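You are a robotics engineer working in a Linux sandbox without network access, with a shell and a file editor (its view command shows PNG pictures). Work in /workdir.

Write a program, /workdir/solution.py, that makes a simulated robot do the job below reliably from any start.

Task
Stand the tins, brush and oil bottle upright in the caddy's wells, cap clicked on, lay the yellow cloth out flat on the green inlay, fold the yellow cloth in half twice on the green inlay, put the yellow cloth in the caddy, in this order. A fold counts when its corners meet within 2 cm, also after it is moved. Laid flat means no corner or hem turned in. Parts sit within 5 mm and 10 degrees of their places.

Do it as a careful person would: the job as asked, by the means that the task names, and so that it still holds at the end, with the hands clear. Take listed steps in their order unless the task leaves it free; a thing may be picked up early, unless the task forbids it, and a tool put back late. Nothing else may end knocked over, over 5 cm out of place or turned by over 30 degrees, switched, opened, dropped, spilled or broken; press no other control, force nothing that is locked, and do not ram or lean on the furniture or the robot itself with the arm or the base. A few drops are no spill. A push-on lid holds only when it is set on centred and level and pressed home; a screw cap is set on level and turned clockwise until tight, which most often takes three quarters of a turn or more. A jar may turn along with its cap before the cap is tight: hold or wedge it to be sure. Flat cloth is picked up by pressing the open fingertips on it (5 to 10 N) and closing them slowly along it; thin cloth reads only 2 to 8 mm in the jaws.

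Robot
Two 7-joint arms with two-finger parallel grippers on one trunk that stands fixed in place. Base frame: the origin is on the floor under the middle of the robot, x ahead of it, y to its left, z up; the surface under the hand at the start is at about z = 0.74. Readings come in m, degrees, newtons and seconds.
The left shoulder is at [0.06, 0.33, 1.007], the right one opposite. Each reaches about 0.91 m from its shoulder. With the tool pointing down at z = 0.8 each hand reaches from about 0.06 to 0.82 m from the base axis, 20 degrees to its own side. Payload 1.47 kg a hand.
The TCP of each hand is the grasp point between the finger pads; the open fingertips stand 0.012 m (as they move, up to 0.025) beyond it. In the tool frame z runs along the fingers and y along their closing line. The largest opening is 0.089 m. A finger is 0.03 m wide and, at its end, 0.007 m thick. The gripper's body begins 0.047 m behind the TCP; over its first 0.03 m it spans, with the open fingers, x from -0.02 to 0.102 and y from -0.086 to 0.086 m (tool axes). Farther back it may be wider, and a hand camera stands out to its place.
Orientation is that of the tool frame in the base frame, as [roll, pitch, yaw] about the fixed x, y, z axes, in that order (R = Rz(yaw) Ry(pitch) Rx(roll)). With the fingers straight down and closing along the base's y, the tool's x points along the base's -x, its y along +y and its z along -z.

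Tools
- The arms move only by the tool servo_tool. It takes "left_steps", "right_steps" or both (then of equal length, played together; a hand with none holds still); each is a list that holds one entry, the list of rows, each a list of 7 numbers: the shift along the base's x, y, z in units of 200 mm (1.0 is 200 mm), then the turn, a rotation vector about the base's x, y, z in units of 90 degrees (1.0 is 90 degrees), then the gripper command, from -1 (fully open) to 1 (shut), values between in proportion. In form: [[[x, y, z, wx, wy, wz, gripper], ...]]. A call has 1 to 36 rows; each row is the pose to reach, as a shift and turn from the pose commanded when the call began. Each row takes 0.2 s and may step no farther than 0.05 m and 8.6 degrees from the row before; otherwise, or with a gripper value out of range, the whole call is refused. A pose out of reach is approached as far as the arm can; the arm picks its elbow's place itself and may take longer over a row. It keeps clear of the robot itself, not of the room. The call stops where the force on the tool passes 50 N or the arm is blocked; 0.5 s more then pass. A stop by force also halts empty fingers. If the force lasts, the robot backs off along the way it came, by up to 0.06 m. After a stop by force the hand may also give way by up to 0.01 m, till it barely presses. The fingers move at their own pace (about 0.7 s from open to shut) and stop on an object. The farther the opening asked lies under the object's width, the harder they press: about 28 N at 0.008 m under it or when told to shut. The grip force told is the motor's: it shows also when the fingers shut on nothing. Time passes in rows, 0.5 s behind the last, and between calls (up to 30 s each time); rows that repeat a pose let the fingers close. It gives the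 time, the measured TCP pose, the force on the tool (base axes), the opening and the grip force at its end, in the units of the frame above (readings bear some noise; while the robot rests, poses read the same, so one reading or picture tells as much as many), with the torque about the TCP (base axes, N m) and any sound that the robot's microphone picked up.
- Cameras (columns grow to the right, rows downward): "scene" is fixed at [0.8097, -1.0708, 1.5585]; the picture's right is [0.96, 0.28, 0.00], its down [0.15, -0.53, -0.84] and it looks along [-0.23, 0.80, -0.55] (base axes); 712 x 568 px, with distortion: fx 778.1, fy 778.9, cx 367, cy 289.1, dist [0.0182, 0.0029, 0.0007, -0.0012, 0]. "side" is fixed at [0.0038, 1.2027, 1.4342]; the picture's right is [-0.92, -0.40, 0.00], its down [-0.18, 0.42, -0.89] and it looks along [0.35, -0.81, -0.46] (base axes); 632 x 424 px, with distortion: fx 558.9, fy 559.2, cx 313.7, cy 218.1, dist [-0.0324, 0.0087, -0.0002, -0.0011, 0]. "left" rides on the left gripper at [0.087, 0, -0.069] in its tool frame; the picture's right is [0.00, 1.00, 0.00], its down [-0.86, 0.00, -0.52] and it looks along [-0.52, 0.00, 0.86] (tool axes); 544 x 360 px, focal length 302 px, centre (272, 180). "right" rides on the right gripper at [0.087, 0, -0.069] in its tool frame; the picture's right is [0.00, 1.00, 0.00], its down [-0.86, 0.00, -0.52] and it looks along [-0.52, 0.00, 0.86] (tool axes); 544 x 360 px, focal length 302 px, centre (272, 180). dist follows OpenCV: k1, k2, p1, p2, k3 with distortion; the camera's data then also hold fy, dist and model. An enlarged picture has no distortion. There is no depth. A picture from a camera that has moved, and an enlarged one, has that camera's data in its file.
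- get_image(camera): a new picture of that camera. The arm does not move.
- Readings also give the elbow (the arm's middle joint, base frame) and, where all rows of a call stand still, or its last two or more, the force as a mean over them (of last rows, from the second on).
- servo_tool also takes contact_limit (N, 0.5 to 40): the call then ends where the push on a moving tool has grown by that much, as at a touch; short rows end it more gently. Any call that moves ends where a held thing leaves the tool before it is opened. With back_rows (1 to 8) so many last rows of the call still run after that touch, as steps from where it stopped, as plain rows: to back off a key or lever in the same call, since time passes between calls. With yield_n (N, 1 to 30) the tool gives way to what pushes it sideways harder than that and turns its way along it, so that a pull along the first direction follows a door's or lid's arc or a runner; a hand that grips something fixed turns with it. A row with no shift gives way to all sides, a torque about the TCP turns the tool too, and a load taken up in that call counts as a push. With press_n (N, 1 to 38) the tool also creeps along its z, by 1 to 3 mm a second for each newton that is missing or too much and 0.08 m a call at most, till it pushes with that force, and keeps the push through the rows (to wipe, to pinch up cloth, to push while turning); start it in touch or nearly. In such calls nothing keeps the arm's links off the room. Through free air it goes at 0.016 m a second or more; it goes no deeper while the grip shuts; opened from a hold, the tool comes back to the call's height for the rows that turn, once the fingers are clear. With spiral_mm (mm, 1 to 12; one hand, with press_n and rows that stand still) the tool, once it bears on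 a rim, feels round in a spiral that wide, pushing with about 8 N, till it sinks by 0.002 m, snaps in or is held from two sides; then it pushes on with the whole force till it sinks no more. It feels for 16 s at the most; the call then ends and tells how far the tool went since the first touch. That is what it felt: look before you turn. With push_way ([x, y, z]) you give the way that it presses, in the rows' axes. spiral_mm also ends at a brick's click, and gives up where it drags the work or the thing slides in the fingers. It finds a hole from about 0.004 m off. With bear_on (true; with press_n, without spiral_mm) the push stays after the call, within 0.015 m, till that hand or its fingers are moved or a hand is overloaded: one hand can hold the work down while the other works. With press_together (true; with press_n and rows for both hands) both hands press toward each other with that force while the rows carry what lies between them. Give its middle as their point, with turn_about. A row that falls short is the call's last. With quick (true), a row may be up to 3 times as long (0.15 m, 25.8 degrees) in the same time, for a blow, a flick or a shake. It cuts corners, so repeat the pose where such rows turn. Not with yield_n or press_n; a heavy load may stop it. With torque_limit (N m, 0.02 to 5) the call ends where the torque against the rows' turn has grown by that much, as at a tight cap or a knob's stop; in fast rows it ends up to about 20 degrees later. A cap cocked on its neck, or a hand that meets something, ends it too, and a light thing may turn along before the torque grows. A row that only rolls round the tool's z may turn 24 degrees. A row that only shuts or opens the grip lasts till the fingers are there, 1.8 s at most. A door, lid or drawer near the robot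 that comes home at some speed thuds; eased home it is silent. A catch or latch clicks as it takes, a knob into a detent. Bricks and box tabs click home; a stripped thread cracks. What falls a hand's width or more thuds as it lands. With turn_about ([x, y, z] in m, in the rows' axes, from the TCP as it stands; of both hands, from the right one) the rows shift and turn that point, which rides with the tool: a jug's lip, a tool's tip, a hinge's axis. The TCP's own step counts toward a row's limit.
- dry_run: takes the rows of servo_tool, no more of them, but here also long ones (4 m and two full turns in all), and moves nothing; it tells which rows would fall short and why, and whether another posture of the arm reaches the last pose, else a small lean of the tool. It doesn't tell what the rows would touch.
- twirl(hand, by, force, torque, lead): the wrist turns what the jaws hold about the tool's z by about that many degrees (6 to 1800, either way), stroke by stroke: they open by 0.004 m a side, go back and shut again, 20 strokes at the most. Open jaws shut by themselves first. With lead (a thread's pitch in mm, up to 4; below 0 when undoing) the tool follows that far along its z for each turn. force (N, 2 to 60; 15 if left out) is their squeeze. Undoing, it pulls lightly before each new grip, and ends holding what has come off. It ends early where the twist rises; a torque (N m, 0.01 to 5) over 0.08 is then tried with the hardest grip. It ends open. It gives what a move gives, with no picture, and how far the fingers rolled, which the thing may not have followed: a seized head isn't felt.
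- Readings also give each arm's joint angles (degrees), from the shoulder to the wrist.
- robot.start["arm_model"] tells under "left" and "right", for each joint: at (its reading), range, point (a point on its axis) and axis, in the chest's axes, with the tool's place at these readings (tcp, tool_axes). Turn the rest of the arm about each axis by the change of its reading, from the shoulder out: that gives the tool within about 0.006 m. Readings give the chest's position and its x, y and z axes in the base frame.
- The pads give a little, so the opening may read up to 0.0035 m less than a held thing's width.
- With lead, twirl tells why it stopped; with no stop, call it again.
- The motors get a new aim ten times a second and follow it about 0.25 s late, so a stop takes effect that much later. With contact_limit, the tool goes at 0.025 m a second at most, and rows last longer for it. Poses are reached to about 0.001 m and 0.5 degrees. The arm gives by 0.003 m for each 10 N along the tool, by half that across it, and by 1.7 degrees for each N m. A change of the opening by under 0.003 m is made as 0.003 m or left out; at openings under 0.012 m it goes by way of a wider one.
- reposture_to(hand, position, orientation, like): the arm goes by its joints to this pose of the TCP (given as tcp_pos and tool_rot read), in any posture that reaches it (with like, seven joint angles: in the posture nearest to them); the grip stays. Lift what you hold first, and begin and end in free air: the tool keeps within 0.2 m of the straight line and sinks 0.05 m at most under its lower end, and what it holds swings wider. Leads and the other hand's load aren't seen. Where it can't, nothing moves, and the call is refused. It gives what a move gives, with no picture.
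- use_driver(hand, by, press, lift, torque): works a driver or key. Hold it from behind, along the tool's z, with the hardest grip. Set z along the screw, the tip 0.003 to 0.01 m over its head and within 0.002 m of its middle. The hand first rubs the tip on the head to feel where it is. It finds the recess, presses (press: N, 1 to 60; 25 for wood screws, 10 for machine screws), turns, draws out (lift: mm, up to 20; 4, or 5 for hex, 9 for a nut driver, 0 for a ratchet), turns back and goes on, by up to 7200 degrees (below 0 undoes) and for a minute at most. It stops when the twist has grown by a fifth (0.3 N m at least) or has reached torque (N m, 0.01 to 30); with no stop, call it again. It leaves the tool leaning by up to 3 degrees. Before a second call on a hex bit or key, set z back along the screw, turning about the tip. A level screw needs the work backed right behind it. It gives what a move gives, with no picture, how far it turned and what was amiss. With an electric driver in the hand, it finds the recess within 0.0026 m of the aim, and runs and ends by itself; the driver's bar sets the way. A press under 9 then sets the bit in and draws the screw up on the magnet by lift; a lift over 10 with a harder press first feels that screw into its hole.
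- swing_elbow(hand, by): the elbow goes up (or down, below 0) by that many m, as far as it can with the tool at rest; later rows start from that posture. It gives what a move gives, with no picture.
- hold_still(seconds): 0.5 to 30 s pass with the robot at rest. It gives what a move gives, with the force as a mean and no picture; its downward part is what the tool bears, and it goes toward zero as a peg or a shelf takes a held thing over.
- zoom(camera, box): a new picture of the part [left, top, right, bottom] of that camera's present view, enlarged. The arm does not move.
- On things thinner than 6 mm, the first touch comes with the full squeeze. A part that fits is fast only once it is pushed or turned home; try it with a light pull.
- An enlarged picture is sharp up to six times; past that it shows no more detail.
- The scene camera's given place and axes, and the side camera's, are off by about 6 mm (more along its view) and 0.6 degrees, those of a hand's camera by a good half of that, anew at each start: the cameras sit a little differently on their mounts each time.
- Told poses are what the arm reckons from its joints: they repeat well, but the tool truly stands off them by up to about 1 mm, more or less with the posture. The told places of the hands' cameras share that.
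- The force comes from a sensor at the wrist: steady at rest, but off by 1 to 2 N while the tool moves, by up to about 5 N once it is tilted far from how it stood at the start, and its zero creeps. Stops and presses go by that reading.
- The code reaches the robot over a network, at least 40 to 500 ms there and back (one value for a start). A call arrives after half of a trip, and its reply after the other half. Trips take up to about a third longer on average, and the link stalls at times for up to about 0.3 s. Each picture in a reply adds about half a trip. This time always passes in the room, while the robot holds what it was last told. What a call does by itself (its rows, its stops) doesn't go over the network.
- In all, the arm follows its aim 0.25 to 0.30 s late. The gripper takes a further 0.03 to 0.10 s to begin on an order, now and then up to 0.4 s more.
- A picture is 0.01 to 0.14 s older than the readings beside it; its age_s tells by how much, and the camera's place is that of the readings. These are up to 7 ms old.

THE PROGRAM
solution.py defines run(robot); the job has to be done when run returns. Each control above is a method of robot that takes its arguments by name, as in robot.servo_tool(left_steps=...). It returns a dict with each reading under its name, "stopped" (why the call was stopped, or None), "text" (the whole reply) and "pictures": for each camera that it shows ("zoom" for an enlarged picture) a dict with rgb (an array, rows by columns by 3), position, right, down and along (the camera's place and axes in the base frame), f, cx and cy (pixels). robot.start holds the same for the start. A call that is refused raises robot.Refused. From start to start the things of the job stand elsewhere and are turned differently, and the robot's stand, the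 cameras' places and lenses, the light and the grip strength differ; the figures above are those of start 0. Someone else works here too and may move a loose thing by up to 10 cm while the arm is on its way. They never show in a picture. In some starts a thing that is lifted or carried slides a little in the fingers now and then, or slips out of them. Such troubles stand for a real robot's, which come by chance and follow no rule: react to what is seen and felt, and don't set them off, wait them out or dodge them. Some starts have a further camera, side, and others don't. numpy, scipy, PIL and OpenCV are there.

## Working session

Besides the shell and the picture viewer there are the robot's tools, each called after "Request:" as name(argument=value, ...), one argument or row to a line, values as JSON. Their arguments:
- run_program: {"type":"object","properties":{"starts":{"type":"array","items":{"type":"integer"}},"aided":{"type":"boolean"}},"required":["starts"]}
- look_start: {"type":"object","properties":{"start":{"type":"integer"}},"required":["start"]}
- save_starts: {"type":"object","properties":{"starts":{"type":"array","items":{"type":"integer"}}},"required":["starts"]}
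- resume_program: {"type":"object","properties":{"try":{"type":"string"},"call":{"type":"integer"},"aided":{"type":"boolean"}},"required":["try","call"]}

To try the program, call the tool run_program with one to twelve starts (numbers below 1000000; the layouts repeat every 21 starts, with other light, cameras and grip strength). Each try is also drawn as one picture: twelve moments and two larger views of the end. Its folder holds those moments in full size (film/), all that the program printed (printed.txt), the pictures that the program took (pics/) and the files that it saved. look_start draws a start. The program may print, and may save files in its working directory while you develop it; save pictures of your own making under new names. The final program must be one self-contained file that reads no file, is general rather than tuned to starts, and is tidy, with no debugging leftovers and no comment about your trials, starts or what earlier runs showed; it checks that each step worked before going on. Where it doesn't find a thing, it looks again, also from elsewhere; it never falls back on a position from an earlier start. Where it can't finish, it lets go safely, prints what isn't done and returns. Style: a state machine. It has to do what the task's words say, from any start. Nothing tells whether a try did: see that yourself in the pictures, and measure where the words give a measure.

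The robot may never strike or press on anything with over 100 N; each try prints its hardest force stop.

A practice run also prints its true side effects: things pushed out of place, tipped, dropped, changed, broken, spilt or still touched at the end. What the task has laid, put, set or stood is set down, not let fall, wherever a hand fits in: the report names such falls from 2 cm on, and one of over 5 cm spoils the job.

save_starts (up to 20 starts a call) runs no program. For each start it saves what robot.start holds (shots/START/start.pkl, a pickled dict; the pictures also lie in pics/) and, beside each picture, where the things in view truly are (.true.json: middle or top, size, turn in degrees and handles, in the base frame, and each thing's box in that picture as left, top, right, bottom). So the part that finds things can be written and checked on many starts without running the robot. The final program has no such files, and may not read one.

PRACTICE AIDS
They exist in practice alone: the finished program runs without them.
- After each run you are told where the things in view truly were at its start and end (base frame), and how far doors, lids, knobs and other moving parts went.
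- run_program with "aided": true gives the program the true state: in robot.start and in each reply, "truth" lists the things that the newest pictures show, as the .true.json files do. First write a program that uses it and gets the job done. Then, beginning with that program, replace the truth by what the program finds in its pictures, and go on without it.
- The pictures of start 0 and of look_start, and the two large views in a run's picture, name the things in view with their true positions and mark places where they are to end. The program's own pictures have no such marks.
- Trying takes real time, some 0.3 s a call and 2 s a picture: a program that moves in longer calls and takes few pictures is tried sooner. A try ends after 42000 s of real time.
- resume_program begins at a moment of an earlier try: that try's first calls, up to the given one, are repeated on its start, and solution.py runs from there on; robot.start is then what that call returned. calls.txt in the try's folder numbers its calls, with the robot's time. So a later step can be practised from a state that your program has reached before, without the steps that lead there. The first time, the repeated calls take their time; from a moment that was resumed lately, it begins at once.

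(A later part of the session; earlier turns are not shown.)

```bash
cd /workdir; cat src/80_folder.py
```

```text
# ----------------------------------------------------------------------------
# Spreading, smoothing and folding the cloth, and putting it away
# ----------------------------------------------------------------------------

class Folder(Pincher):
    OFFS = (0, 15, -15, 30, -30, 45, -45, 60, -60, 75, -75)
    HIGH = 0.44

    def __init__(self, scout):
        super().__init__(scout)
        self.missed = []
        self.crosswise = self.turned_over = False

    # Spreading

    @staticmethod
    def corner_pinch(corner, toward):
        """A pinch in a corner that closes square to its side that leads toward another corner."""
        inward = unit(corner.sides.sum(0))
        along, other = sorted(corner.sides, key=lambda side: -side @ unit(toward - corner.tip))
        if corner.sharp > 0.4 and abs(along @ other) < 0.35:
            return Pinch(corner.tip + 0.015 * along + 0.012 * other, azimuth(across(along)), 0.046)
        return Pinch(corner.tip + 0.022 * inward, azimuth(inward), 0.046)

    def corner_pairs(self, sheet):
        """Corners for the left and the right hand, best the cloth's own that end a whole short side: [(score, a, b)]."""
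        options = []
        corners = [c for c in sheet.corners if c.tip[0] > self.inlay.near - 0.02]
        for a, b in itertools.permutations(corners, 2):
            span, line = norm(a.tip - b.tip), unit(a.tip - b.tip)
            if span > 0.12 and abs(wrap(90 - azimuth(line))) < 115:
                between = b.tip + np.linspace(0.15, 0.85, 8)[:, None] * span * line
                edge = ramp(np.mean([sheet.off_outline(p) for p in between]), 0.018, 0.008) * max(a.sharp, b.sharp)
                ahead = ramp(-(sheet.middle - a.tip) @ across(line), 0.0, 0.05) * ramp(line[1], 0.3, 0.8)
                whole = max(4 * ramp(abs(span - SHORT + 0.002), 0.02, 0.01), 2.5 * ramp(abs(span - LONG), 0.02, 0.01),
                            1.5 * ramp(abs(span - 0.285), 0.07, 0.035))
                score = (1.5 * (a.sharp + b.sharp) + 5 * min(span, 0.3) + edge * (1.5 + 1.2 * ahead + whole)
                         - 2 * (span > LONG + 0.025) - 4 * (self.crosswise and span > 0.35)
                         - sum(0.8 for p in self.missed for c in (a, b) if norm(p - c.tip) < 0.04))
                options.append((score, a, b))
        return sorted(options, key=lambda o: -o[0])

    def take_corners(self, sheet, xy):
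        """Pinches the cloth at the best two corners that can be reached and lifted; None if it isn't held."""
        pairs, options = self.corner_pairs(sheet), []
        for score, a, b in pairs[:30]:
            if len(options) < 8:
                pinches = {"left": self.corner_pinch(a, b.tip), "right": self.corner_pinch(b, a.tip)}
                options += [(score - 0.4 * cost, hold, a, b) for cost, hold in self.holds_for(pinches, xy, self.HIGH, self.OFFS)]
        for score, hold, a, b in sorted(options, key=lambda o: -o[0]):
            if self.approach(hold.poses, hold.lifting(xy, self.HIGH)):
                log('   choose', round(score, 2), round(pairs[0][0], 2), round(hold.line), [(c.tip.round(3).tolist(), round(c.sharp, 2)) for c in (a, b)])  #DBG
                self.missed += [a.tip, b.tip]
                if self.pinch(hold.poses, 7):
                    return hold
                self.missed = self.missed[:-2] + [c.tip for h, c in zip(HANDS, (a, b)) if not self.holds(h)]
                self.set_down()
                return None
        self.fetch(sheet)
        return None

    def fetch(self, sheet):
        """Draws the cloth toward the near middle of the lane with one hand, so that other corners come in reach."""
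        inlay = self.inlay
        goal = np.array([inlay.near + 0.15, inlay.middle(SHORT)])
        inner = sheet.border[::25] + 0.03 * np.array([unit(sheet.middle - p) for p in sheet.border[::25]])
        spots = [p for p in inner if p[0] > inlay.near + 0.01 and all(norm(p - other) > 0.04 for other in self.missed)]
        by = goal - sheet.middle if norm(goal - sheet.middle) > 0.05 else np.array([0.1, 0.0])
        for spot, hand in itertools.product(sorted(spots, key=lambda p: -p @ by)[:12], HANDS):
            for _, q in self.stances(hand, Pinch(spot, azimuth(by), 0.05), 0, self.OFFS)[:1]:
                end = np.maximum(spot + by, (inlay.near + 0.04, inlay.right + 0.04))
                there = {hand: by_tip(hand, at(end, self.room.table + 0.06), q[3], q[4:6])}
                self.scout.park(*HANDS)
                if self.approach({hand: q}, [there]):
                    self.missed.append(spot)
                    if self.pinch({hand: q}, 9, lift=0.05):
                        self.carry([there], step=0.03)
                    return self.set_down([hand])
        raise Trouble("no part of the cloth can be reached")

    def drape(self, over, low, end):
        """Lowers the hanging cloth before the table's edge and draws it onto the inlay, as far as x = end
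        or until nothing trails. `over` gives the hands' poses for an x and a height."""
        near = self.inlay.near
        limit = near + 0.2
        while limit < near + LONG + 0.03 and self.wrists_clear(over(limit + 0.005, 0.003)):
            limit += 0.005
        before, last = near - 0.06, min(near + LONG - 0.012, limit - 0.03)
        end = min(end, last)
        log('   DRAPE', round(end - near, 3), round(limit - near, 3))  #DBG
        self.carry([over(before, self.HIGH)] + [over(before, low)] * 3)
        self.carry([over(before + share * (end - before), height)
                    for share, height in ((0.35, 0.6 * low), (0.75, 0.045), (0.95, 0.025))], step=0.03)
        while end < last and self.trails():
            end = min(end + 0.06, last)
            self.carry([over(end - 0.015, 0.025)], step=0.02)
        down = self.lowered(over(end, 0.0), 0.004)
        self.carry([down], step=0.02)
        logcloth2(self, 'laid')  #DBG
        self.let_go(down, self.room.table + 0.003, (min(0.04, limit - end), 0))
        self.missed = []

    def spread(self, sheet):
        """Lifts the cloth by two corners, pulls it taut and lays it out."""
        arms, inlay = self.arms, self.inlay
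        aloft = np.array([inlay.near + 0.06, inlay.middle(SHORT)])
        hold = self.take_corners(sheet, aloft)
        if hold is None:
            return
        self.turned_over = (sheet.middle - hold.middle) @ heading(hold.line - 90) > 0.05
        self.carry(hold.lifting(aloft, self.HIGH))
        arms.move({h: [moved(arms.pose(h), (0, SIDE[h] * max(0.02, 0.48 - hold.span) / 2, 0))] for h in HANDS},
                  step=0.02, contact_limit=3)
        hold = Hold({h: arms.pose(h) for h in HANDS}, self.room.table)
        log('   TAUT', round(hold.span, 4), arms.force('left'), arms.force('right'))  #DBG
        low, length = (0.3, LONG) if sheet.nearly_open and abs(hold.span - 0.265) < 0.035 else (0.16, 0.23)
        y = inlay.middle(min(hold.span, LONG - 0.03) + 0.025)
        self.crosswise, hold.span = hold.span > 0.34, min(hold.span - 0.005, 0.33)
        hold.straighten((inlay.near + 0.1, y), 0.1)
        self.carry([hold.at((aloft[0], y), self.HIGH)])
        self.drape(lambda x, height: hold.at((x, y), height), low, inlay.near + length)

    def peel(self, hand, q):
        """Pinches lightly, anew if need be, until the jaws have the top layer alone; failing that, more layers."""
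        for opening, force, thickest in ((0.03, 4, 0.003), (0.027, 4, 0.003), (0.034, 3, 0.003), (0.04, 7, 0.02)):
            if self.pinch({hand: moved(q, opening=opening)}, force, lift=0.012) and self.arms.width(hand) < thickest:
                return True
            self.arms.shift(hand, opening=0.03)
        return False

    def shake_out(self, sheet):
        """Lifts the cloth by the top layer at one corner, so that its folds fall open, and lays it out."""
        inlay, table = self.inlay, self.room.table
        y = inlay.middle(SHORT)
        self.scout.park(*HANDS)
        self.crosswise = self.turned_over = False
        for corner in sorted(sheet.corners, key=lambda c: norm(c.tip - (inlay.near, inlay.right))
                             + sum(norm(p - c.tip) < 0.04 for p in self.missed)):
            inward = unit(corner.sides.sum(0))
            pinch = Pinch(corner.tip + 0.038 * inward, azimuth(inward), 0.04)
            for hand in sorted(HANDS, key=lambda h: -SIDE[h] * y) * int(pinch.point[0] > inlay.near):
                for _, q in self.stances(hand, pinch, 0, self.OFFS)[:2]:
                    def over(x, height, y=y):
                        return {hand: by_tip(hand, at((x, y), table + height), q[3])}

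                    lifting = [over(pinch.point[0], 0.2, pinch.point[1]), over(inlay.near + 0.06, self.HIGH)]
                    if self.approach({hand: q}, lifting):
                        self.missed.append(corner.tip)
                        if self.peel(hand, q):
                            self.carry(lifting)
                            self.drape(over, 0.2, inlay.near + 0.29)
                        return
        self.fetch(sheet)

    # Smoothing

    def draw(self, spots, ways, force):
        """Presses the shut fingertips on the cloth at spots and slides them by ways, both given by hand."""
        arms, table, ends = self.arms, self.room.table, {}
        for h in HANDS:
            out = outward(h, spots[h])
            ends[h] = resting(h, by_tip(h, at(spots[h] + ways[h], table), out + wrap(azimuth(ways[h]) - out, 180)), table)
        poses = {h: moved(ends[h], at(-ways[h], 0)) for h in HANDS}
        if self.approach(poses, [ends]):
            reading = self.press(poses, force)
            arms.move({h: [moved(arms.pose(h), at(ways[h], 0))] * 2 for h in HANDS},
                      step=max(0.002, norm(ways["left"]) / 10), press_n=reading, push_way=DOWN)
            arms.move({h: [moved(arms.pose(h), 0.04 * UP)] for h in HANDS})

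    def settle(self, sheet):
        """Presses the two far corners down, and draws the cloth by them till all of it is on the inlay."""
        near, right, left = self.inlay.overhang(sheet.border)
        spots = {h: sheet.border[np.argmax(sheet.border @ (1, SIDE[h]))] - (0.011, 0.014 * SIDE[h]) for h in HANDS}
        room_ahead = min(farthest(h, spot[1]) - spot[0] for h, spot in spots.items())
        by = np.array([min(0.07 if near > 0.018 else max(near + 0.006, 0.004), room_ahead + 0.006),
                       max(right + 0.004, 0) - max(left + 0.004, 0)])
        log('   SETTLE', by.round(4))  #DBG
        if by[0] > 0:
            self.draw(spots, {h: by for h in HANDS}, 6)

    def square(self, sheet):
        """Pulls the shorter diagonal of the flat cloth out, so that its corners stand square."""
        spots = {"left": sheet.point(0.94, 0.94), "right": sheet.point(0.06, 0.06)}
        if sheet.skew > 0:
            spots = {"left": sheet.point(0.06, 0.94), "right": sheet.point(0.94, 0.06)}
        pull = unit(spots["left"] - spots["right"]) * (0.0055 + abs(sheet.skew) / 1.1)
        log('   SQUARE', round(sheet.skew * 1000, 1))  #DBG
        self.draw(spots, {h: SIDE[h] * pull / 2 for h in HANDS}, 7)

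    # Folding

    def take_line(self, left, right, opening, force, xy, height):
        """Pinches up the cloth at two points and lifts it to over xy, so that it hangs in halves
        from the line through them. None if it isn't held."""
        way = azimuth(across(left - right))
        pinches = {"left": Pinch(left, way, opening), "right": Pinch(right, way, opening)}
        for _, hold in self.holds_for(pinches, xy, height):
            if self.approach(hold.poses, hold.lifting(xy, height)):
                log('   FOLD line', round(hold.line, 1), hold.middle.round(4), round(hold.span, 4))  #DBG
                if not self.pinch(hold.poses, force):
                    return self.set_down()
                logcloth2(self, 'pinched')  #DBG
                self.carry([hold.at(hold.middle, height, hold.line)] + hold.lifting(xy, height)[1:], step=0.025)
                return hold
        raise Trouble("the line to be folded along cannot be reached")

    def fold_first(self, sheet):
        """Folds the cloth across its length and draws it over the table's edge onto the inlay, the fold ahead."""
        near, y = self.inlay.near, self.inlay.middle(SHORT)
        left, right = (sheet.point(0, aside) + unit(sheet.point(1, aside) - sheet.point(0, aside))
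                       * ((LONG + sheet.length(aside)) / 4 + 0.002) for aside in (1, 0))
        inset = 0.018 * unit(left - right)
        hold = self.take_line(left - inset, right + inset, 0.044, 7, np.array([near - 0.06, y]), 0.214)
        if hold:
            self.carry([hold.at((near - 0.06, y), 0.124)] * 3, step=0.025)
            way = [hold.at((near + x, y), height) for x, height in ((0.037, 0.074), (0.164, 0.025), (0.214, 0.015))]
            self.carry(way + [self.lowered(way[-1], 0.008)], step=0.02)
            self.let_go(HANDS, self.room.table + 0.012, (0.02, 0))

    def fold_second(self, sheet):
        """Folds the cloth across its width in the same way. The fold is left round, to be taken by later."""
        near, y = self.inlay.near, self.inlay.right + 0.23
        far_end, near_end = sheet.point(1, 0.51), sheet.point(0, 0.51)
        line = unit(far_end - near_end)
        hold = self.take_line(far_end - 0.04 * line, near_end + 0.018 * line, 0.07, 10, np.array([near - 0.01, y]), 0.16)
        if hold:
            for height in (0.16, 0.05):
                self.carry([hold.at((near - 0.09, y), height, back=15)] * 2, step=0.025)
            way = [hold.at((near + x, y), height, back=15) for x, height in ((0.01, 0.036), (0.094, 0.025), (0.145, 0.02))]
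            self.carry(way + [self.lowered(way[-1], 0.008)], step=0.02)
            logcloth2(self, 'laid')  #DBG
            self.let_go(HANDS, self.room.table + 0.01)

    # Putting it away

    def view_tray(self):
        view = self.scout.view_of("right", self.room.caddy.tray(), 0.36)
        if view is None:
            raise Trouble("the right hand cannot look into the tray")
        return view

    def towing(self, start, way):
        """The way from a point into the tray for a cloth that trails toward `way`: [(tip, turn of the cloth)]."""
        caddy = self.room.caddy
        gate, end, inward = caddy.point(0, 0.15)[:2], caddy.point(0, -0.028)[:2], heading(caddy.yaw - 90)
        a, b, c, d = start, start - 0.07 * way, gate - 0.65 * norm(gate - start) * inward, gate
        t = np.linspace(0, 1, 21)[1:, None]
        path = np.vstack([(1 - t) ** 3 * a + 3 * t * (1 - t) ** 2 * b + 3 * t ** 2 * (1 - t) * c + t ** 3 * d,
                          np.linspace(gate, end, 13)[1:]])
        found, trail = [], way
        for last, point in zip([start, *path], path):
            trail = unit(last + 0.07 * trail - point)
            height = np.interp((end - point) @ inward, (0, 0.004, 0.028, 0.09, 0.18, 0.25), (0.016, 0.025, 0.06, 0.07, 0.06, 0.025))
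            found.append((at(point, self.room.table + height), wrap(azimuth(trail) - azimuth(way))))
        return found

    def stow(self, sheet):
        """Takes the folded cloth by the middle of its last fold and tows it over the caddy's side into the tray."""
        spine, way = sheet.spine
        pinch = Pinch(spine + 0.0125 * way, azimuth(way), 0.045)
        path = self.towing(spine + 0.035 * way, way)
        for _, q in self.stances("right", pinch, path[-1][1])[:6]:
            stations = [{"right": by_tip("right", tip, q[3] + turn, (1 - k / len(path)) * q[4:6])} for k, (tip, turn) in enumerate(path)]
            if self.approach({"right": q}, stations[2::3] + stations[-1:]):
                if not self.pinch({"right": q}, 10, at(way * pinch.opening / 2, 0), 0.012):
                    return self.set_down(["right"])
                logcloth2(self, 'laid')  #DBG
                self.carry(stations, step=0.02)
                logcloth2(self, 'laid')  #DBG
                return self.let_go(["right"], self.room.caddy.tray()[2] + 0.01)
        raise Trouble("the folded cloth cannot be reached")

    def in_tray(self):
        """The cloth as it is seen in the caddy, if all of it lies in the tray."""
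        caddy, view = self.room.caddy, self.view_tray()
        plan = Plan(caddy.top[:2] - 0.25, caddy.top[:2] + 0.3, 0.001)
        sheet = Sheet.find([view], plan, caddy.tray()[2] + 0.004)
        logsheet(self, sheet, [view], 'tray')  #DBG
        inner = sheet and sheet.middle + 0.95 * (sheet.border - sheet.middle)
        return sheet if sheet and sheet.whole and all(caddy.over_tray(at(p, 0)) for p in inner[::10]) else None
```

```bash
cd /workdir; cat src/90_job.py dev/debug.py; cat src/55_scout.py
```

```text
# ----------------------------------------------------------------------------
# The job, as a state machine: each state does one step, checks it and names the next state
# ----------------------------------------------------------------------------

class Job:
    SETBACKS, ROUNDS = 9, 45
    MISFIT = {1: 0.016, 2: 0.022}

    def __init__(self, robot):
        self.arms, self.room = Arms(robot), Room()
        self.scout = Scout(self.arms, Eyes(self.arms), self.room)
        self.stower, self.folder = Stower(self.scout), Folder(self.scout)
        self.setbacks = collections.Counter()
        self.part = self.held = self.sheet = None
        self.clicked = self.settled = self.done = False
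        self.folds = self.rounds = self.pulls = 0
        self.areas = []

    def run(self):
        state = self.get_ready
        while state:
            log('=====', state.__name__, self.part and self.part.name, _N[0])  #DBG
            try:
                state = state()
            except Trouble as trouble:
                state = self.recover(trouble)

    def recover(self, trouble):
        """Empties the hands and takes the job up again by looking, unless this step has failed too often."""
        print(f"Setback: {trouble}")
        log('TROUBLE', trouble)  #DBG
        self.setbacks[self.part] += 1
        try:
            for hand in HANDS:
                self.arms.unlock(hand)
            if self.stower.holds():
                self.stower.put_back()
            elif self.stower.route:
                self.stower.let_go()
            elif self.folder.inlay:
                self.folder.bring_back()
        except Trouble as more:
            print(f"Setback: {more}")
        if self.setbacks[self.part] > self.SETBACKS:
            return self.finish
        if self.setbacks[None] % 3 == 2:
            self.folds = 0
        if self.room.caddy is None:
            return self.get_ready
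        if self.part:
            return self.search_part
        return self.look_at_cloth if self.folder.inlay else self.find_inlay

    def get_ready(self):
        self.scout.travel({"left": Scout.PARKED["left"], "right": viewing((0.5, -0.27, self.room.table), 0.48, 90)})
        self.scout.measure_caddy()
        return self.next_part

    # The tins, the brush, the bottle and its cap

    def next_part(self):
        self.part = next((shape for shape in PARTS if shape not in self.room.stowed), None)
        if self.part is None:
            return self.find_inlay
        return self.locate_part if self.part in self.room.places else self.search_part

    def search_part(self):
        self.stower.survey(self.part)
        return self.locate_part

    def locate_part(self):
        if not self.stower.locate(self.part):
            raise Trouble(f"the {self.part.name} or a thing near it is not where it was seen")
        (centre, axis), goal = self.room.places[self.part], self.room.goal(self.part)
        return self.check_part if norm(centre - goal[0]) < 0.004 and axis[2] > 0.98 else self.take_part

    def take_part(self):
        self.stower.plan(self.part)
        self.held = self.stower.pick(self.part)
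        return self.carry_part

    def carry_part(self):
        self.stower.carry(self.part)
        self.held = self.stower.regard_held(self.part, self.held)
        return self.put_part

    def put_part(self):
        goal = self.stower.route.goal
        self.stower.put(self.part, self.held, goal)
        return self.locate_part if self.room.caddy.over_tray(goal[0]) else self.check_part

    def check_part(self):
        if not self.stower.is_home(self.part):
            raise Trouble(f"the {self.part.name} does not stand in its place")
        if self.part is CAP and not self.clicked:
            return self.click_cap
        self.room.stowed.append(self.part)
        return self.next_part

    def click_cap(self):
        self.clicked = self.stower.press_cap()
        if not self.clicked:
            raise Trouble("the cap was not heard to click")
        return self.check_part

    # The cloth

    def find_inlay(self):
        self.scout.park("right")
        self.scout.calibrate_left()
        self.folder.find_inlay()
        return self.look_at_cloth

    def look_at_cloth(self):
        """Checks the last step on the cloth, and goes back as far as is needed if it did not work."""
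        sheet = self.sheet = self.folder.look()
        overhang = self.folder.inlay.overhang(sheet.border)
        while self.folds and sheet.misfit(self.folds) > self.MISFIT[self.folds]:
            self.folds -= 1
        if self.folds == 2:
            return self.check_cloth if self.room.caddy.over_tray(at(sheet.middle, 0)) else self.stow_cloth
        if self.folds == 1:
            return self.fold_cloth
        laid_out = sheet.area > 0.96 * LONG * SHORT and sheet.length() > sheet.width()
        if not self.settled and (laid_out or overhang[0] > 0.018):
            return self.settle_cloth
        if laid_out and sheet.flat and overhang.max() < 0.008 and (self.folder.turned_over or len(self.areas) > 6):
            return self.square_cloth if abs(sheet.skew) > 0.002 and self.pulls < 3 else self.fold_cloth
        return self.spread_cloth if self.rounds < self.ROUNDS else self.finish

    def spread_cloth(self):
        """Lays the cloth out anew: by two corners, or by one where it lies doubled or gets no more open."""
        self.rounds, self.pulls, self.settled = self.rounds + 1, 0, False
        self.areas.append(self.sheet.area / (LONG * SHORT))
        stuck = len(self.areas) > 3 and np.ptp(self.areas[-3:]) < 0.04 and self.areas[-1] < 0.92
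        if stuck or self.sheet.doubled or len(self.areas) > 10:
            self.areas = []
            self.folder.shake_out(self.sheet)
        else:
            self.folder.spread(self.sheet)
        return self.look_at_cloth

    def settle_cloth(self):
        self.settled = True
        self.folder.settle(self.sheet)
        return self.look_at_cloth

    def square_cloth(self):
        self.pulls += 1
        self.folder.square(self.sheet)
        return self.look_at_cloth

    def fold_cloth(self):
        self.folds, self.areas = self.folds + 1, []
        (self.folder.fold_first if self.folds == 1 else self.folder.fold_second)(self.sheet)
        return self.look_at_cloth

    def stow_cloth(self):
        self.scout.park("left")
        if not self.scout.caddy_stands(self.folder.view_tray()):
            self.scout.measure_caddy()
            return self.look_at_cloth
        self.folder.stow(self.sheet)
        return self.check_cloth

    def check_cloth(self):
        sheet = self.folder.in_tray()
        self.done = sheet is not None and sheet.misfit(2) < self.MISFIT[2]
        self.folds = 0
        return self.finish if self.done else self.look_at_cloth

    def finish(self):
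        """Clears the hands and tells what is left undone."""
        with contextlib.suppress(Trouble):
            self.scout.park(*HANDS)
        undone = [f"the {shape.name} is not in its place" for shape in PARTS if shape not in self.room.stowed]
        undone += ["the cloth is not folded and in the caddy"] * (not self.done)
        print("Not done: " + "; ".join(undone) + "." if undone else "The job is done.")


def run(robot):
    truth0(robot)  #DBG
    Job(robot).run()

# ---- development only
import time as _time, pickle as _pickle
_LOG=open('log.txt','w')
def log(*a):
    print(*a,file=_LOG); _LOG.flush()
_call0=Arms.call
_N=[0]; _T0=_time.time(); TRUTH={}
def _call(self,name,**k):
    t=_time.time()
    try: r=_call0(self,name,**k)
    except Trouble as e:
        log('REFUSED',e); raise
    _N[0]+=1
    s=f'#{_N[0]} {name} t={r.get("time_s")} real{_time.time()-t:.0f}'
    if name=='servo_tool':
        s+=' '+str({a:b for a,b in k.items() if 'steps' not in a} or '')
        for h in HANDS:
            if h+'_steps' in k:
                s+=f' n{len(k[h+"_steps"][0])} {h[0].upper()}{np.round(self.pose(h)[:3],4).tolist()}{np.round(self.pose(h)[3:6]).astype(int).tolist()} F{r[h+"_wrist_force"]} w{r[h+"_width"]} g{r[h+"_finger_force"]}'
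        extra=[l for l in r['text'].split('\n') if not l.startswith(('time_s','left_','right_','chest','left joints','right joints'))]
        if extra: s+=' | '+' '.join(extra)[:200]
    elif name=='dry_run': s+=' '+r['text'][:400]
    else: s+=' '+str(k)
    if r.get('truth'):
        for x in r['truth']:
            TRUTH[x['name']+('T' if 'top' in x else '')]=x
    log(s)
    return r
Arms.call=_call
for _x in []: pass
def truth0(robot):
    for x in robot.start.get('truth',[]): TRUTH[x['name']+('T' if 'top' in x else '')]=x
def logcloth(tag=''):
    if 'yellow cloth' not in TRUTH: return None
    t=TRUTH['yellow cloth']; c=np.array(t['own_corners'])
    log('   CLOTH',tag,t['own_corners'],t['lies_open'],t['top_z'],'sides',np.round(np.linalg.norm(c-np.roll(c,-1,0),axis=1),3))
    return c

NAMES={POLISH:'polish tin',WAX:'wax tin',BOTTLE:'oil bottle',CAP:'black bottle cap',BRUSH:'dusting brush'}
def logtruth(shape,place):
    t=TRUTH.get(NAMES[shape])
    if t: log('      vs truth',np.round((place[0]-t['centre'])*1000,1),'truth',t['centre'],t['yaw'],t['tilt'])
_K=[0]
def keep(tag,*things):
    _pickle.dump((things,TRUTH.get('yellow cloth')),open(f'k{_K[0]:02d}_{tag}.pkl','wb')); log('   kept',_K[0],tag); _K[0]+=1
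def bare(v):
    return {k:x for k,x in v.__dict__.items() if k not in ('tones','colours','clear')}
def logsheet(F,S,views,tag='look'):
    keep(tag,[bare(v) for v in views],(F.inlay.near,F.inlay.right-0.33*(tag=='tray')))
    if S is None: return
    o=np.array([F.inlay.near,F.inlay.right]); t=TRUTH.get('yellow cloth'); s=''
    if t:
        c=np.array(t['own_corners']); d=np.linalg.norm(c[:,None]-c[None],axis=2)
        s=f" | open {t['lies_open']} c {((c-[*o,0.741])*1000).round().astype(int).tolist()} pairs {[round(1000*d[i,j]) for i,j in ((0,3),(1,2),(0,1),(2,3),(0,2),(1,3))]}"
    log(f"   SHEET k{_K[0]-1} area {S.area/LONG/SHORT:.3f} L {[round(1000*S.length(a)) for a in (0.1,0.9)]} W {[round(1000*S.width(a)) for a in (0.1,0.9)]} short {[round(v*1000) for v in S.shortfalls().values()] if S.nearly_open else ''} over {(F.inlay.overhang(S.border)*1000).round().astype(int).tolist()}"+s)
def logcloth2(F,tag):
    if 'yellow cloth' not in TRUTH: return
    F.arms.call('get_image',camera='scene'); o=np.array([F.inlay.near,F.inlay.right,0.741])
    log('   ',tag,((np.array(TRUTH['yellow cloth']['own_corners'])-o)*1000).round().astype(int).tolist(),'tips',[((tip_of(F.arms.pose(h))-o)*1000).round().astype(int).tolist() for h in HANDS])


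# ----------------------------------------------------------------------------
# Looking about with the hands' cameras
# ----------------------------------------------------------------------------

class Scout:
    PARKED = {"left": pose((0.36, 0.38, 1.08)), "right": pose((0.36, -0.38, 1.08))}
    LOOKOUTS = (((0.55, -0.27), 90), ((0.47, -0.2), 0), ((0.42, -0.33), -90),
                ((0.5, 0.0), 60), ((0.72, -0.3), 0), ((0.7, 0.0), 20))
    MOUNTING = (0.003, 0.003, 0.006, 0.006, 0.006, 0.006)

    def __init__(self, arms, eyes, room):
        self.arms, self.eyes, self.room = arms, eyes, room

    def way_to(self, goals, height=0.11, via=None):
        """The stations that take one or both hands to poses, over the top of everything on the table."""
        def raised(q):
            return moved(q, UP * max(0, self.room.table + height - lowest(q)))

        starts = {h: self.arms.pose(h) for h in goals}
        stations = [{h: raised(poses[h]) for h in goals} for poses in (starts, via, goals) if poses]
        stations[0] = {h: drawn_in(h, q) for h, q in stations[0].items()}
        way = stations[:1] * 2 if any(stations[0][h][2] > starts[h][2] + 0.005 for h in goals) else []
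        for a, b in zip(stations, stations[1:]):
            count = max(int(max(norm(b[h][:3] - a[h][:3]) / 0.13, norm(b[h][3:6] - a[h][3:6]) / 40)) + 1 for h in goals)
            way += [{h: drawn_in(h, raised(a[h] + (b[h] - a[h]) * k / count)) for h in goals} for k in range(1, count)]
            way += [b]
        if any(stations[-1][h][2] > goals[h][2] for h in goals):
            way += [stations[-1], goals]
        return way

    def travel(self, goals, height=0.11):
        self.arms.go(by_hand(self.way_to(goals, height)))
        for hand, q in goals.items():
            if q[6] == WIDE and lowest(q) > self.room.table + 0.25 and self.arms.is_wound_up(hand):
                self.arms.reposture(hand)

    def park(self, *hands):
        self.travel({h: self.PARKED[h] for h in hands})

    def view_of(self, hand, target, distance, slants=(0, -15, -30), faces=range(-135, 136, 15)):
        """Goes to the handiest pose that looks at the target and takes a picture; None if there is none."""
        now, options = self.arms.pose(hand), []
        for (rank, slant), face in itertools.product(enumerate(slants), faces):
            q = viewing(target, distance, wrap(face), slant)
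            q[2] += max(0, self.room.table + 0.105 - lowest(q))
            options.append((strain(hand, q) + rank + abs(q[3] - now[3]) / 400 + abs(q[3]) / 300, q))
        for _, q in sorted((o for o in options if o[0] < np.inf), key=lambda o: o[0])[:3]:
            try:
                self.travel({hand: q})
            except Trouble:
                continue
            return self.eyes.look(hand)
        return None

    def lookout(self, k):
        xy, face = self.LOOKOUTS[k]
        return self.view_of("right", at(xy, self.room.table), 0.48, (0,), (face, face / 2))

    def find_caddy(self):
        """Looks until the caddy shows; returns it with the picture."""
        for k in range(len(self.LOOKOUTS)):
            view = self.lookout(k)
            caddy = view and Caddy.find(view, self.room.table, self.room.stowed)
            if caddy:
                return caddy, view
        raise Trouble("the caddy was not found")

    def measure_caddy(self):
        """Measures the caddy's place from several sides; the first time, also the table's height
        and the right camera's mounting error."""
        room = self.room
        caddy, first = self.find_caddy()
        views = [self.view_of("right", caddy.point(0, -0.07), 0.27, slants, faces)
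                 for slants, faces in (((31, 15), (130, 110)), ((0,), (0,)), ((31, 15), (-130, -110)))]
        views = [first] + [view for view in views if view]
        known = "right" in self.eyes.correction
        spread = None if known else (0.014, 0.014, 0.008, 0.05) + self.MOUNTING
        caddy, share, correction = caddy.fit(views, 0.014, room.stowed, spread)
        log('   caddy', caddy.top, caddy.yaw, share, correction)  #DBG
        if share < 0.5 or len(views) < 3:
            raise Trouble("the views of the caddy do not agree")
        room.set_caddy(caddy)
        if not known:
            room.table = caddy.top[2] - caddy.HEIGHT
            self.adjust("right", correction, first)

    def calibrate_left(self):
        """Learns the left camera's mounting error from views of the caddy."""
        caddy = self.room.caddy
        faces = outward("left", caddy.top) + np.array([0, -15, 15])
        views = [self.view_of("left", caddy.point(0, 0.03), distance, (-20, -30, -40, -50), faces)
                 for distance in (0.45, 0.3)]
        views = [view for view in views if view]
        if views:
            _, share, correction = caddy.fit(views, 0.014, self.room.stowed, (0.0002,) * 4 + self.MOUNTING)
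            log('   left', len(views), share, correction)  #DBG
            if share > 0.3:
                return self.adjust("left", correction, views[0])
        raise Trouble("the left camera does not find the caddy where the right one did")

    def adjust(self, hand, correction, view):
        """Keeps a camera's mounting error, and the colour that it gives the table beside the caddy."""
        caddy = self.room.caddy
        beside = np.array([caddy.point(x, y, -caddy.HEIGHT) for x in (-0.2, -0.17, -0.145, 0.145, 0.17, 0.2)
                           for y in np.linspace(-0.12, 0.12, 13)])
        self.eyes.grey[hand] = np.median(view.sample(view.rgb, beside[view.sees(beside)]), axis=0)
        self.eyes.correction[hand] = correction

    def caddy_stands(self, view, least=0.45, slack=0.003):
        """Whether the picture shows the caddy where it was measured."""
        caddy, share, _ = self.room.caddy.fit([view], 0.004, self.room.stowed)
        log('   caddy check', np.round((caddy.top - self.room.caddy.top) * 1000, 1), round(caddy.yaw - self.room.caddy.yaw, 2), round(share, 2))  #DBG
        return share > least and norm(caddy.top - self.room.caddy.top) < slack
```

```bash
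cd /workdir; cat src/60_grips.py src/65_stower.py
```

```text
# ----------------------------------------------------------------------------
# Planning how a part is taken, carried and put
# ----------------------------------------------------------------------------

# A grip's style: the height on the part where the fingers end, their angle from its axis, the camera's side,
# and the width between the jaws. A part held by its ends lies `height` off the middle of the pads.
Style = collections.namedtuple("Style", "height angle flip width by_ends")
Route = collections.namedtuple("Route", "width take way put start goal")


def grip_pose(shape, place, style, side, margin):
    """The right hand's pose that holds the shape; side is the direction from its axis toward the hand."""
    centre, axis = place
    c, s = heading(style.angle)
    z, x = -c * axis - s * side, s * axis - c * side
    past = PAD if s < 0.01 else min(shape.hold.width / 2 - 0.0015, 0.012)
    if style.by_ends:
        x = np.cross(axis, z)
        tip = centre - past * side + style.height * x
    else:
        tip = centre + (style.height - shape.length / 2) * axis - past * side - PAD * np.sign(90 - style.angle) * x
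    x = style.flip * x
    return pose_of("right", tip - tip_length(style.width) * z, np.stack([x, np.cross(z, x), z], 1), style.width + margin)


class Planner:
    """Ways to move one part in the room as it is now."""

    def __init__(self, room, shape):
        self.room, self.shape = room, shape
        self.known = {}

    def clearance(self, centres, radii=0.0):
        return self.room.clearance(centres, radii, without=self.shape)

    def stances(self, place, style, margins):
        """The poses of a style that are in reach and clear of the room, with their costs, cheapest first."""
        key = (*place[0], *place[1], *style, *margins)
        if key in self.known:
        axis, found = place[1], []
        for side in [at(heading(a), 0) for a in range(0, 360, 15)] if standing(axis) else [UP]:
            for rank, margin in enumerate(margins):
                q = grip_pose(self.shape, place, style, unit(side - (side @ axis) * axis), margin)
                cost = strain("right", q) + strain("right", moved(q, 0.05 * UP))
                if norm(q[4:6]) > 75 or cost == np.inf:
                    break
                centres, radii = hand_spheres(q)
                near = self.clearance(centres + np.array([0.006, 0.02, 0.04])[:, None, None] * UP, radii)
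                if near > 0.003 and self.clearance(centres, radii) > 0.0005:
                    found.append((cost + 0.5 * rank + 200 * max(0, 0.007 - near), q))
                    if near > 0.007:
                        break
        self.known[key] = sorted(found, key=lambda f: f[0])[:8]

    def grips(self, start, goal):
        """Pairs of poses that take the part at the start and put it at the goal, with costs, cheapest first."""
        hold, length, found = self.shape.hold, self.shape.length, []
        holds = [(hold.top, 0), (hold.across, 90), (length - hold.top, 180)]
        if self.room.caddy.over_tray(start[0]):
            holds += [(hold.aslant, a) for a in (33, 38, 43, 48)] + [(length - hold.aslant, 135)]
        styles = [Style(height, angle, flip, hold.width, False) for height, angle in holds for flip in (1, -1)]
        if length < 0.05 and not standing(start[1]) and not standing(goal[1]):
            styles += [Style(off, 90, flip, length, True) for off in (0, -0.007, 0.007) for flip in (1, -1)]
        for style in styles:
            takes = self.stances(start, style, (0.022, 0.013, 0.008))
            puts = self.stances(goal, style, (0.012,)) if takes else []
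            awkward = style.by_ends * (1 + 100 * abs(style.height))
            found += [(a + b + awkward + norm(take[3:6] - put[3:6]) / 200 + abs(take[3]) / 400, style.width, take, put)
                      for (a, take), (b, put) in itertools.product(takes, puts)]
        return sorted(found, key=lambda f: f[0])

    def way(self, start, take, put, mouth):
        """The lowest clear way from above the pose `take` to above `put`, where the part's foot is over `mouth`."""
        held = (self.shape.rims(start) - take[:3]) @ axes(take)

        def lifted(q, foot):
            return moved(q, UP * max(0.01, foot - (q[:3] + held @ axes(q).T)[:, 2].min()))

        def clear(a, b):
            count = int(max(norm(a[:3] - b[:3]) / 0.008, norm(a[3:6] - b[3:6]) / 6)) + 2
            return all(self.clearance(q[:3] + held @ axes(q).T) > 0.0065 and self.clearance(*hand_spheres(q)) > 0.0065
                       for q in np.linspace(a, b, count))

        aside = at(across(unit(put[:2] - take[:2])), 0)
        for extra in (0, 0.012, 0.025, 0.045, 0.07, 0.09):
            level = self.room.caddy.top[2] + 0.009 + extra
            first, last = lifted(take, level), lifted(put, max(level, mouth + 0.009))
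            if not (clear(first, first) and clear(last, last)):
                continue
            if clear(first, last):
                return [first, last]
            for off, share in itertools.product((0, 0.05, -0.05, 0.1, -0.1), (0.7, 0.4, 1.0, 0.0)):
                via = moved(first + share * (last - first), off * aside, z=last[2] if share > 0.5 else None)
                if in_reach("right", via) and clear(first, via) and clear(via, last):
                    return [first, via, via, last]
        return None

    def stopovers(self, start, goal):
        """Places in the tray that the part can be brought to, first those from which it goes on best."""
        shape, found = self.shape, []
        ways = [shape.lying(yaw) for yaw in range(0, 360, 30)] + [UP] * (shape.hold.width > 0.02)
        for x, axis in itertools.product((-0.06, 0.0, 0.06), ways):
            place = (self.room.caddy.tray(x) + shape.half_height(axis) * UP, axis)
            other = norm(place[0] - start[0]) > 0.03 or axis @ start[1] < 0.95
            there = other and self.clearance(shape.rims(place) + 0.02 * UP) > 0.012 and self.grips(start, place)
            if there:
                onward = self.grips(place, goal)
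                found.append((there[0][0] + (2 * onward[0][0] if onward else 50) + abs(x), place))
        return [place for _, place in sorted(found, key=lambda f: f[0])]


# ----------------------------------------------------------------------------
# Finding, taking and putting the parts with the right hand
# ----------------------------------------------------------------------------

class Stower:
    def __init__(self, scout):
        self.scout, self.arms, self.eyes, self.room = scout, scout.arms, scout.eyes, scout.room
        self.route = None

    def close_up(self, view, shape, place):
        return self.eyes.zoom("right", view, place[0] + (shape.rims(place) - place[0]) * (1 + 0.024 / shape.length))

    def survey(self, wanted):
        """Looks over the table from more and more places until the wanted part is made out."""
        room = self.room
        views, loose = [], [shape for shape in PARTS if shape not in room.stowed]
        for k in range(len(Scout.LOOKOUTS)):
            view = self.scout.lookout(k)
            if view and not views and not self.scout.caddy_stands(view):
                self.scout.measure_caddy()
            views = views[-1:] + [view] if view else views
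            if view is None or len(views) < 2:
                continue
            for shape in list(loose):
                found = self.candidates(shape, views)
                log('   survey', k, shape.name, [(round(f[0], 2), np.round(f[1][0], 3).tolist()) for f in found[:1]])  #DBG
                if found and found[0][0] > 0.5:
                    room.places[shape] = found[0][1]
                    loose.remove(shape)
                else:
                    room.places.pop(shape, None)
            if wanted not in loose:
                return
        raise Trouble(f"the {wanted.name} was not found")

    def candidates(self, shape, views):
        """Places where the part may rest, but for those in another part or in the dark of an empty well."""
        room = self.room
        wells = [room.caddy.well(owner) for owner in Caddy.WELLS if owner not in room.stowed] if shape is CAP else []
        return [(likeness, place) for likeness, place in room.search(shape, views)
                if all(other.distance(p, place[0]) > 0 for other, p in room.places.items() if other is not shape)
                and all(norm((well - place[0])[:2]) > 0.012 for well in wells)]

    def locate(self, shape):
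        """Measures a part's place from close above; False if it is not about where it was last seen."""
        guess = self.room.places[shape][0]
        for _ in range(2):
            view = self.scout.view_of("right", guess, 0.23)
            found = self.candidates(shape, [view]) if view else []
            if not found or found[0][0] < 0.4:
                return False
            best, (centre, _) = max(found, key=lambda f: f[0] - 0.5 * norm(f[1][0] - guess))
            if norm((centre - guess)[:2]) < 0.035:
                break
            guess = centre
        found = [f for f in found if f[0] > best - 0.35 and norm(f[1][0] - centre) < 0.045]
        close = self.eyes.zoom("right", view, centre + (shape.length / 2 + 0.018) * np.vstack([np.eye(3), -np.eye(3)]))
        fits = [(*shape.fit(place, [close], above=self.hidden_below(place)), likeness) for likeness, place in found]
        place, share, _ = max(fits, key=lambda f: f[1] + 0.4 * f[2])
        log('   locate', shape.name, np.round(place[0], 4), np.round(place[1], 2), round(share, 2), round(_, 2)); logtruth(shape, place)  #DBG
        if share < 0.5:
            return False
        self.room.places[shape] = self.open_end_down(place, close) if shape is CAP else place
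        return self.others_in_place(view, shape)

    def hidden_below(self, place):
        caddy = self.room.caddy
        in_block = (np.abs(caddy.local(place[0])[:2]) < caddy.HALF).all() and not caddy.over_tray(place[0])
        return caddy.top[2] if in_block else 0.0

    def others_in_place(self, view, shape):
        """Whether the taller loose parts that the picture shows are still where they were."""
        return all(other.likeness(view, centre[None], axis)[0] > 0.15
                   for other, (centre, axis) in self.room.places.items()
                   if other is not shape and other not in self.room.stowed and other.half_height(axis) > 0.012
                   and view.sees(other.rims((centre, axis))).all())

    def open_end_down(self, place, top_view):
        """The cap's place with its axis from the open end to the closed one, found by looking into its ends."""
        centre, axis = place

        def hollowness(view, end):
            (middle, way), share = CAP.fit((centre, -end), [view], RESTING, 0.003)
            face, light = middle - way * CAP.length / 2, view.rgb.astype(np.float32).mean(-1) + 2
            inner, rim = (np.median(view.sample(light, face + ring((0, 0, 0), r, 24)[0] @ frame_about(way).T))
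                          for r in (0.004, 0.0077))
            log('   hollow', np.round(end, 2), round(inner / rim, 2), round(share, 2))  #DBG
            return (0.75 - inner / rim) * (share > 0.4)

        if standing(axis):
            return centre, -UP if hollowness(top_view, UP) > 0 else UP
        evidence = 0.5 * (CAP.fit(place, [top_view])[1] - CAP.fit((centre, -axis), [top_view])[1])
        log('   chamfer', round(evidence, 2))  #DBG
        for sign in (1, -1) if evidence > 0 else (-1, 1):
            end = -sign * axis
            view = abs(evidence) < 0.3 and self.scout.view_of("right", centre, 0.25, (55, 45),
                                                              azimuth(end) + np.array([0, 20, -20]))
            if view:
                evidence += sign * hollowness(self.close_up(view, CAP, place), end)
        return centre, axis if evidence > 0 else -axis

    def plan(self, shape):
        """How the part gets to its goal, or first into the tray, lying or standing so that it can go on."""
        room, start, goal = self.room, self.room.places[shape], self.room.goal(shape)
        planner = Planner(room, shape)

        def route_to(place, mouth):
            for _, width, take, put in planner.grips(start, place)[:10]:
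                way = planner.way(start, moved(take, opening=width), moved(put, opening=width), mouth)
                if way and self.arms.can_follow({"right": [way[0], take] + way + [put]}):
                    return Route(width, take, way, put, start, place)
            return None

        route = route_to(goal, room.goal(BOTTLE)[0][2] + BOTTLE.length / 2 if shape is CAP else room.caddy.top[2])
        if route is None:
            for place in planner.stopovers(start, goal)[:6]:
                route = route or route_to(place, room.caddy.top[2])
        if route is None:
            raise Trouble(f"no way was found to carry the {shape.name}")
        log('   route', shape.name, 'take', np.round(route.take, 3).tolist(), 'put', np.round(route.put, 3).tolist(), 'way z', [round(float(q[2]), 3) for q in route.way], np.round(route.goal[1], 2))  #DBG
        self.route = route

    def holds(self):
        return (self.route is not None and -0.005 < self.arms.width("right") - self.route.width < 0.004
                and self.arms.read("right", "finger_force") > 4)

    def pick(self, shape):
        """Takes the part after a last look at it; returns its place in the tool's axes."""
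        arms, route = self.arms, self.route
        top = shape.rims(route.start)[:, 2].max()
        self.scout.travel({"right": moved(route.take, UP * (top + 0.016 - lowest(route.take)))})
        close = self.close_up(self.eyes.look("right"), shape, route.start)
        place, share = shape.fit(route.start, [close], above=self.hidden_below(route.start))
        off = at((place[0] - route.start[0])[:2], 0)
        log('   hover', np.round(off * 1000, 1), round(np.degrees(np.arccos(min(1, place[1] @ route.start[1]))), 1), round(share, 2))  #DBG
        if share < 0.4 or place[1] @ route.start[1] < 0.99:
            raise Trouble(f"the {shape.name} has moved")
        off *= 0.5 if norm(off) < 0.0025 else 1
        take = moved(route.take, off)
        arms.move({"right": [moved(arms.pose("right"), off), take]}, step=0.005, contact_limit=5)
        if arms.pose("right")[2] > take[2] + 0.003:
            raise Trouble(f"the fingers met something at the {shape.name}")
        arms.move({"right": [moved(take, opening=route.width - 0.008)] * 2})
        if not self.holds():
            raise Trouble(f"the jaws missed the {shape.name}")
        del self.room.places[shape]
        frame = arms.frame("right")
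        return (route.start[0] + off - arms.read("right", "tcp_pos")) @ frame, route.start[1] @ frame

    def carry(self, shape):
        way = [moved(q, opening=self.arms.opening["right"]) for q in self.route.way]
        self.arms.go({"right": way[:1] * 2 + way[1:]}, step=0.025, turn=6)
        if not self.holds():
            raise Trouble(f"the {shape.name} has slipped out")

    def held_place(self, held):
        frame = self.arms.frame("right")
        return self.arms.read("right", "tcp_pos") + frame @ held[0], frame @ held[1]

    def regard_held(self, shape, held):
        """The part's place in the tool's axes as the camera shows it now."""
        frame, place = self.arms.frame("right"), self.held_place(held)
        close = self.close_up(self.eyes.look("right"), shape, place)
        seen, share = shape.fit(place, [close], (0.004, 0.0002, 0.006, 0.002, 0.12, 0.002), 0.008, frame)
        shift, tilt = seen[0] - place[0], np.degrees(np.arccos(min(1, seen[1] @ place[1])))
        log('   held', np.round(shift @ frame * 1000, 1), round(tilt, 1), round(share, 2)); logtruth(shape, place); logtruth(shape, seen)  #DBG
        if share < 0.5 or (norm(shift) < 0.002 and tilt < 3):
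            return held
        return (seen[0] - self.arms.read("right", "tcp_pos")) @ frame, seen[1] @ frame

    def pose_for(self, held, goal):
        """The pose near the present one that has the held part at the goal."""
        now, (_, axis) = self.arms.pose("right"), self.held_place(held)
        frame = turning(np.cross(axis, goal[1])) @ self.arms.frame("right")
        face, lean = face_and_lean(frame, now[3])
        return pose(goal[0] - frame @ held[0], face, lean, now[6])

    def lower(self, put):
        """Goes down to a pose until the part bears; returns how far above the pose it came to rest."""
        arms = self.arms
        arms.move({"right": [moved(put, z=arms.pose("right")[2])]}, step=0.005)
        arms.move({"right": [moved(put, -0.0015 * UP)]}, step=0.004, contact_limit=4)
        return arms.pose("right")[2] - put[2]

    def put(self, shape, held, goal):
        """Lowers the held part onto the goal; into a well it feels its way if it lands on the rim."""
        arms, put = self.arms, self.pose_for(held, goal)
        short = self.lower(put)
        log('   put short', round(short * 1000, 1))  #DBG
        for width in (4, 7) if shape is not CAP and not self.room.caddy.over_tray(goal[0]) else ():
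            if short > 0.009 and self.holds():
                arms.move({"right": [arms.pose("right")] * 2}, press_n=8, push_way=[0, 0, -1], spiral_mm=width)
                if arms.pose("right")[2] - put[2] < short - 0.0015:
                    self.lower(moved(arms.pose("right"), z=put[2]))
                short = arms.pose("right")[2] - put[2]
                log('   spiral short', round(short * 1000, 1))  #DBG
        if not self.holds():
            raise Trouble(f"the {shape.name} has slipped out")
        if short > 0.009:
            raise Trouble(f"the {shape.name} does not go home")
        self.let_go()
        self.room.places[shape] = goal

    def let_go(self):
        """Opens the jaws a little and draws them straight up."""
        arms = self.arms
        here = moved(arms.pose("right"), opening=max(arms.opening["right"], arms.width("right") + 0.012))
        arms.move({"right": [here, here]})
        self.route = None
        arms.go({"right": [moved(here, 0.012 * UP), moved(here, UP * max(0.02, self.room.table + 0.11 - lowest(here)))]},
                step=0.02)

    def put_back(self):
        """Sets what the hand holds down where it was taken."""
        arms = self.arms
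        take = moved(self.route.take, opening=arms.opening["right"])
        self.scout.travel({"right": moved(take, 0.03 * UP)}, height=0.15)
        self.lower(moved(take, -0.004 * UP))
        self.let_go()

    def is_home(self, shape):
        """Looks whether the part stands upright at its goal, with the caddy where it was."""
        goal = self.room.goal(shape)
        view = self.scout.view_of("right", goal[0], 0.24, (35, 20, -25))
        if view is None:
            return False
        spread = (0.003, 0.003, 0.003 if shape is CAP else 0.0005, 0.05, 0.05, 0.05)
        (centre, axis), share = shape.fit(goal, [self.close_up(view, shape, goal)], spread, above=self.hidden_below(goal))
        log('   CHECK', np.round((centre - goal[0]) * 1000, 1), np.round(axis, 3), share); logtruth(shape, (centre, axis))  #DBG
        return (share > 0.5 and norm(centre - goal[0]) < 0.0045 and axis[2] > np.cos(np.radians(8))
                and self.scout.caddy_stands(view, 0.3, 0.005))

    def press_cap(self):
        """Presses the cap with the shut fingertips, harder and harder, until it is heard to snap."""
        arms, top = self.arms, self.room.goal(CAP)[0] + UP * CAP.length / 2
        over = by_tip("right", top + 0.015 * UP, 0.0)
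        self.scout.travel({"right": over})
        if not arms.move({"right": [moved(over, -0.022 * UP)]}, step=0.003, contact_limit=3):
            raise Trouble("the fingers did not meet the cap")
        before = arms.snaps
        for force in (10, 19, 28, 38, 38):
            if arms.snaps == before:
                eased = moved(arms.pose("right"), at(np.clip(0.0005 * arms.force("right")[:2], -0.003, 0.003), 0))
                arms.move({"right": [eased] * 6}, press_n=force, push_way=[0, 0, -1])
        arms.shift("right", 0.05 * UP)
        return arms.snaps > before
```

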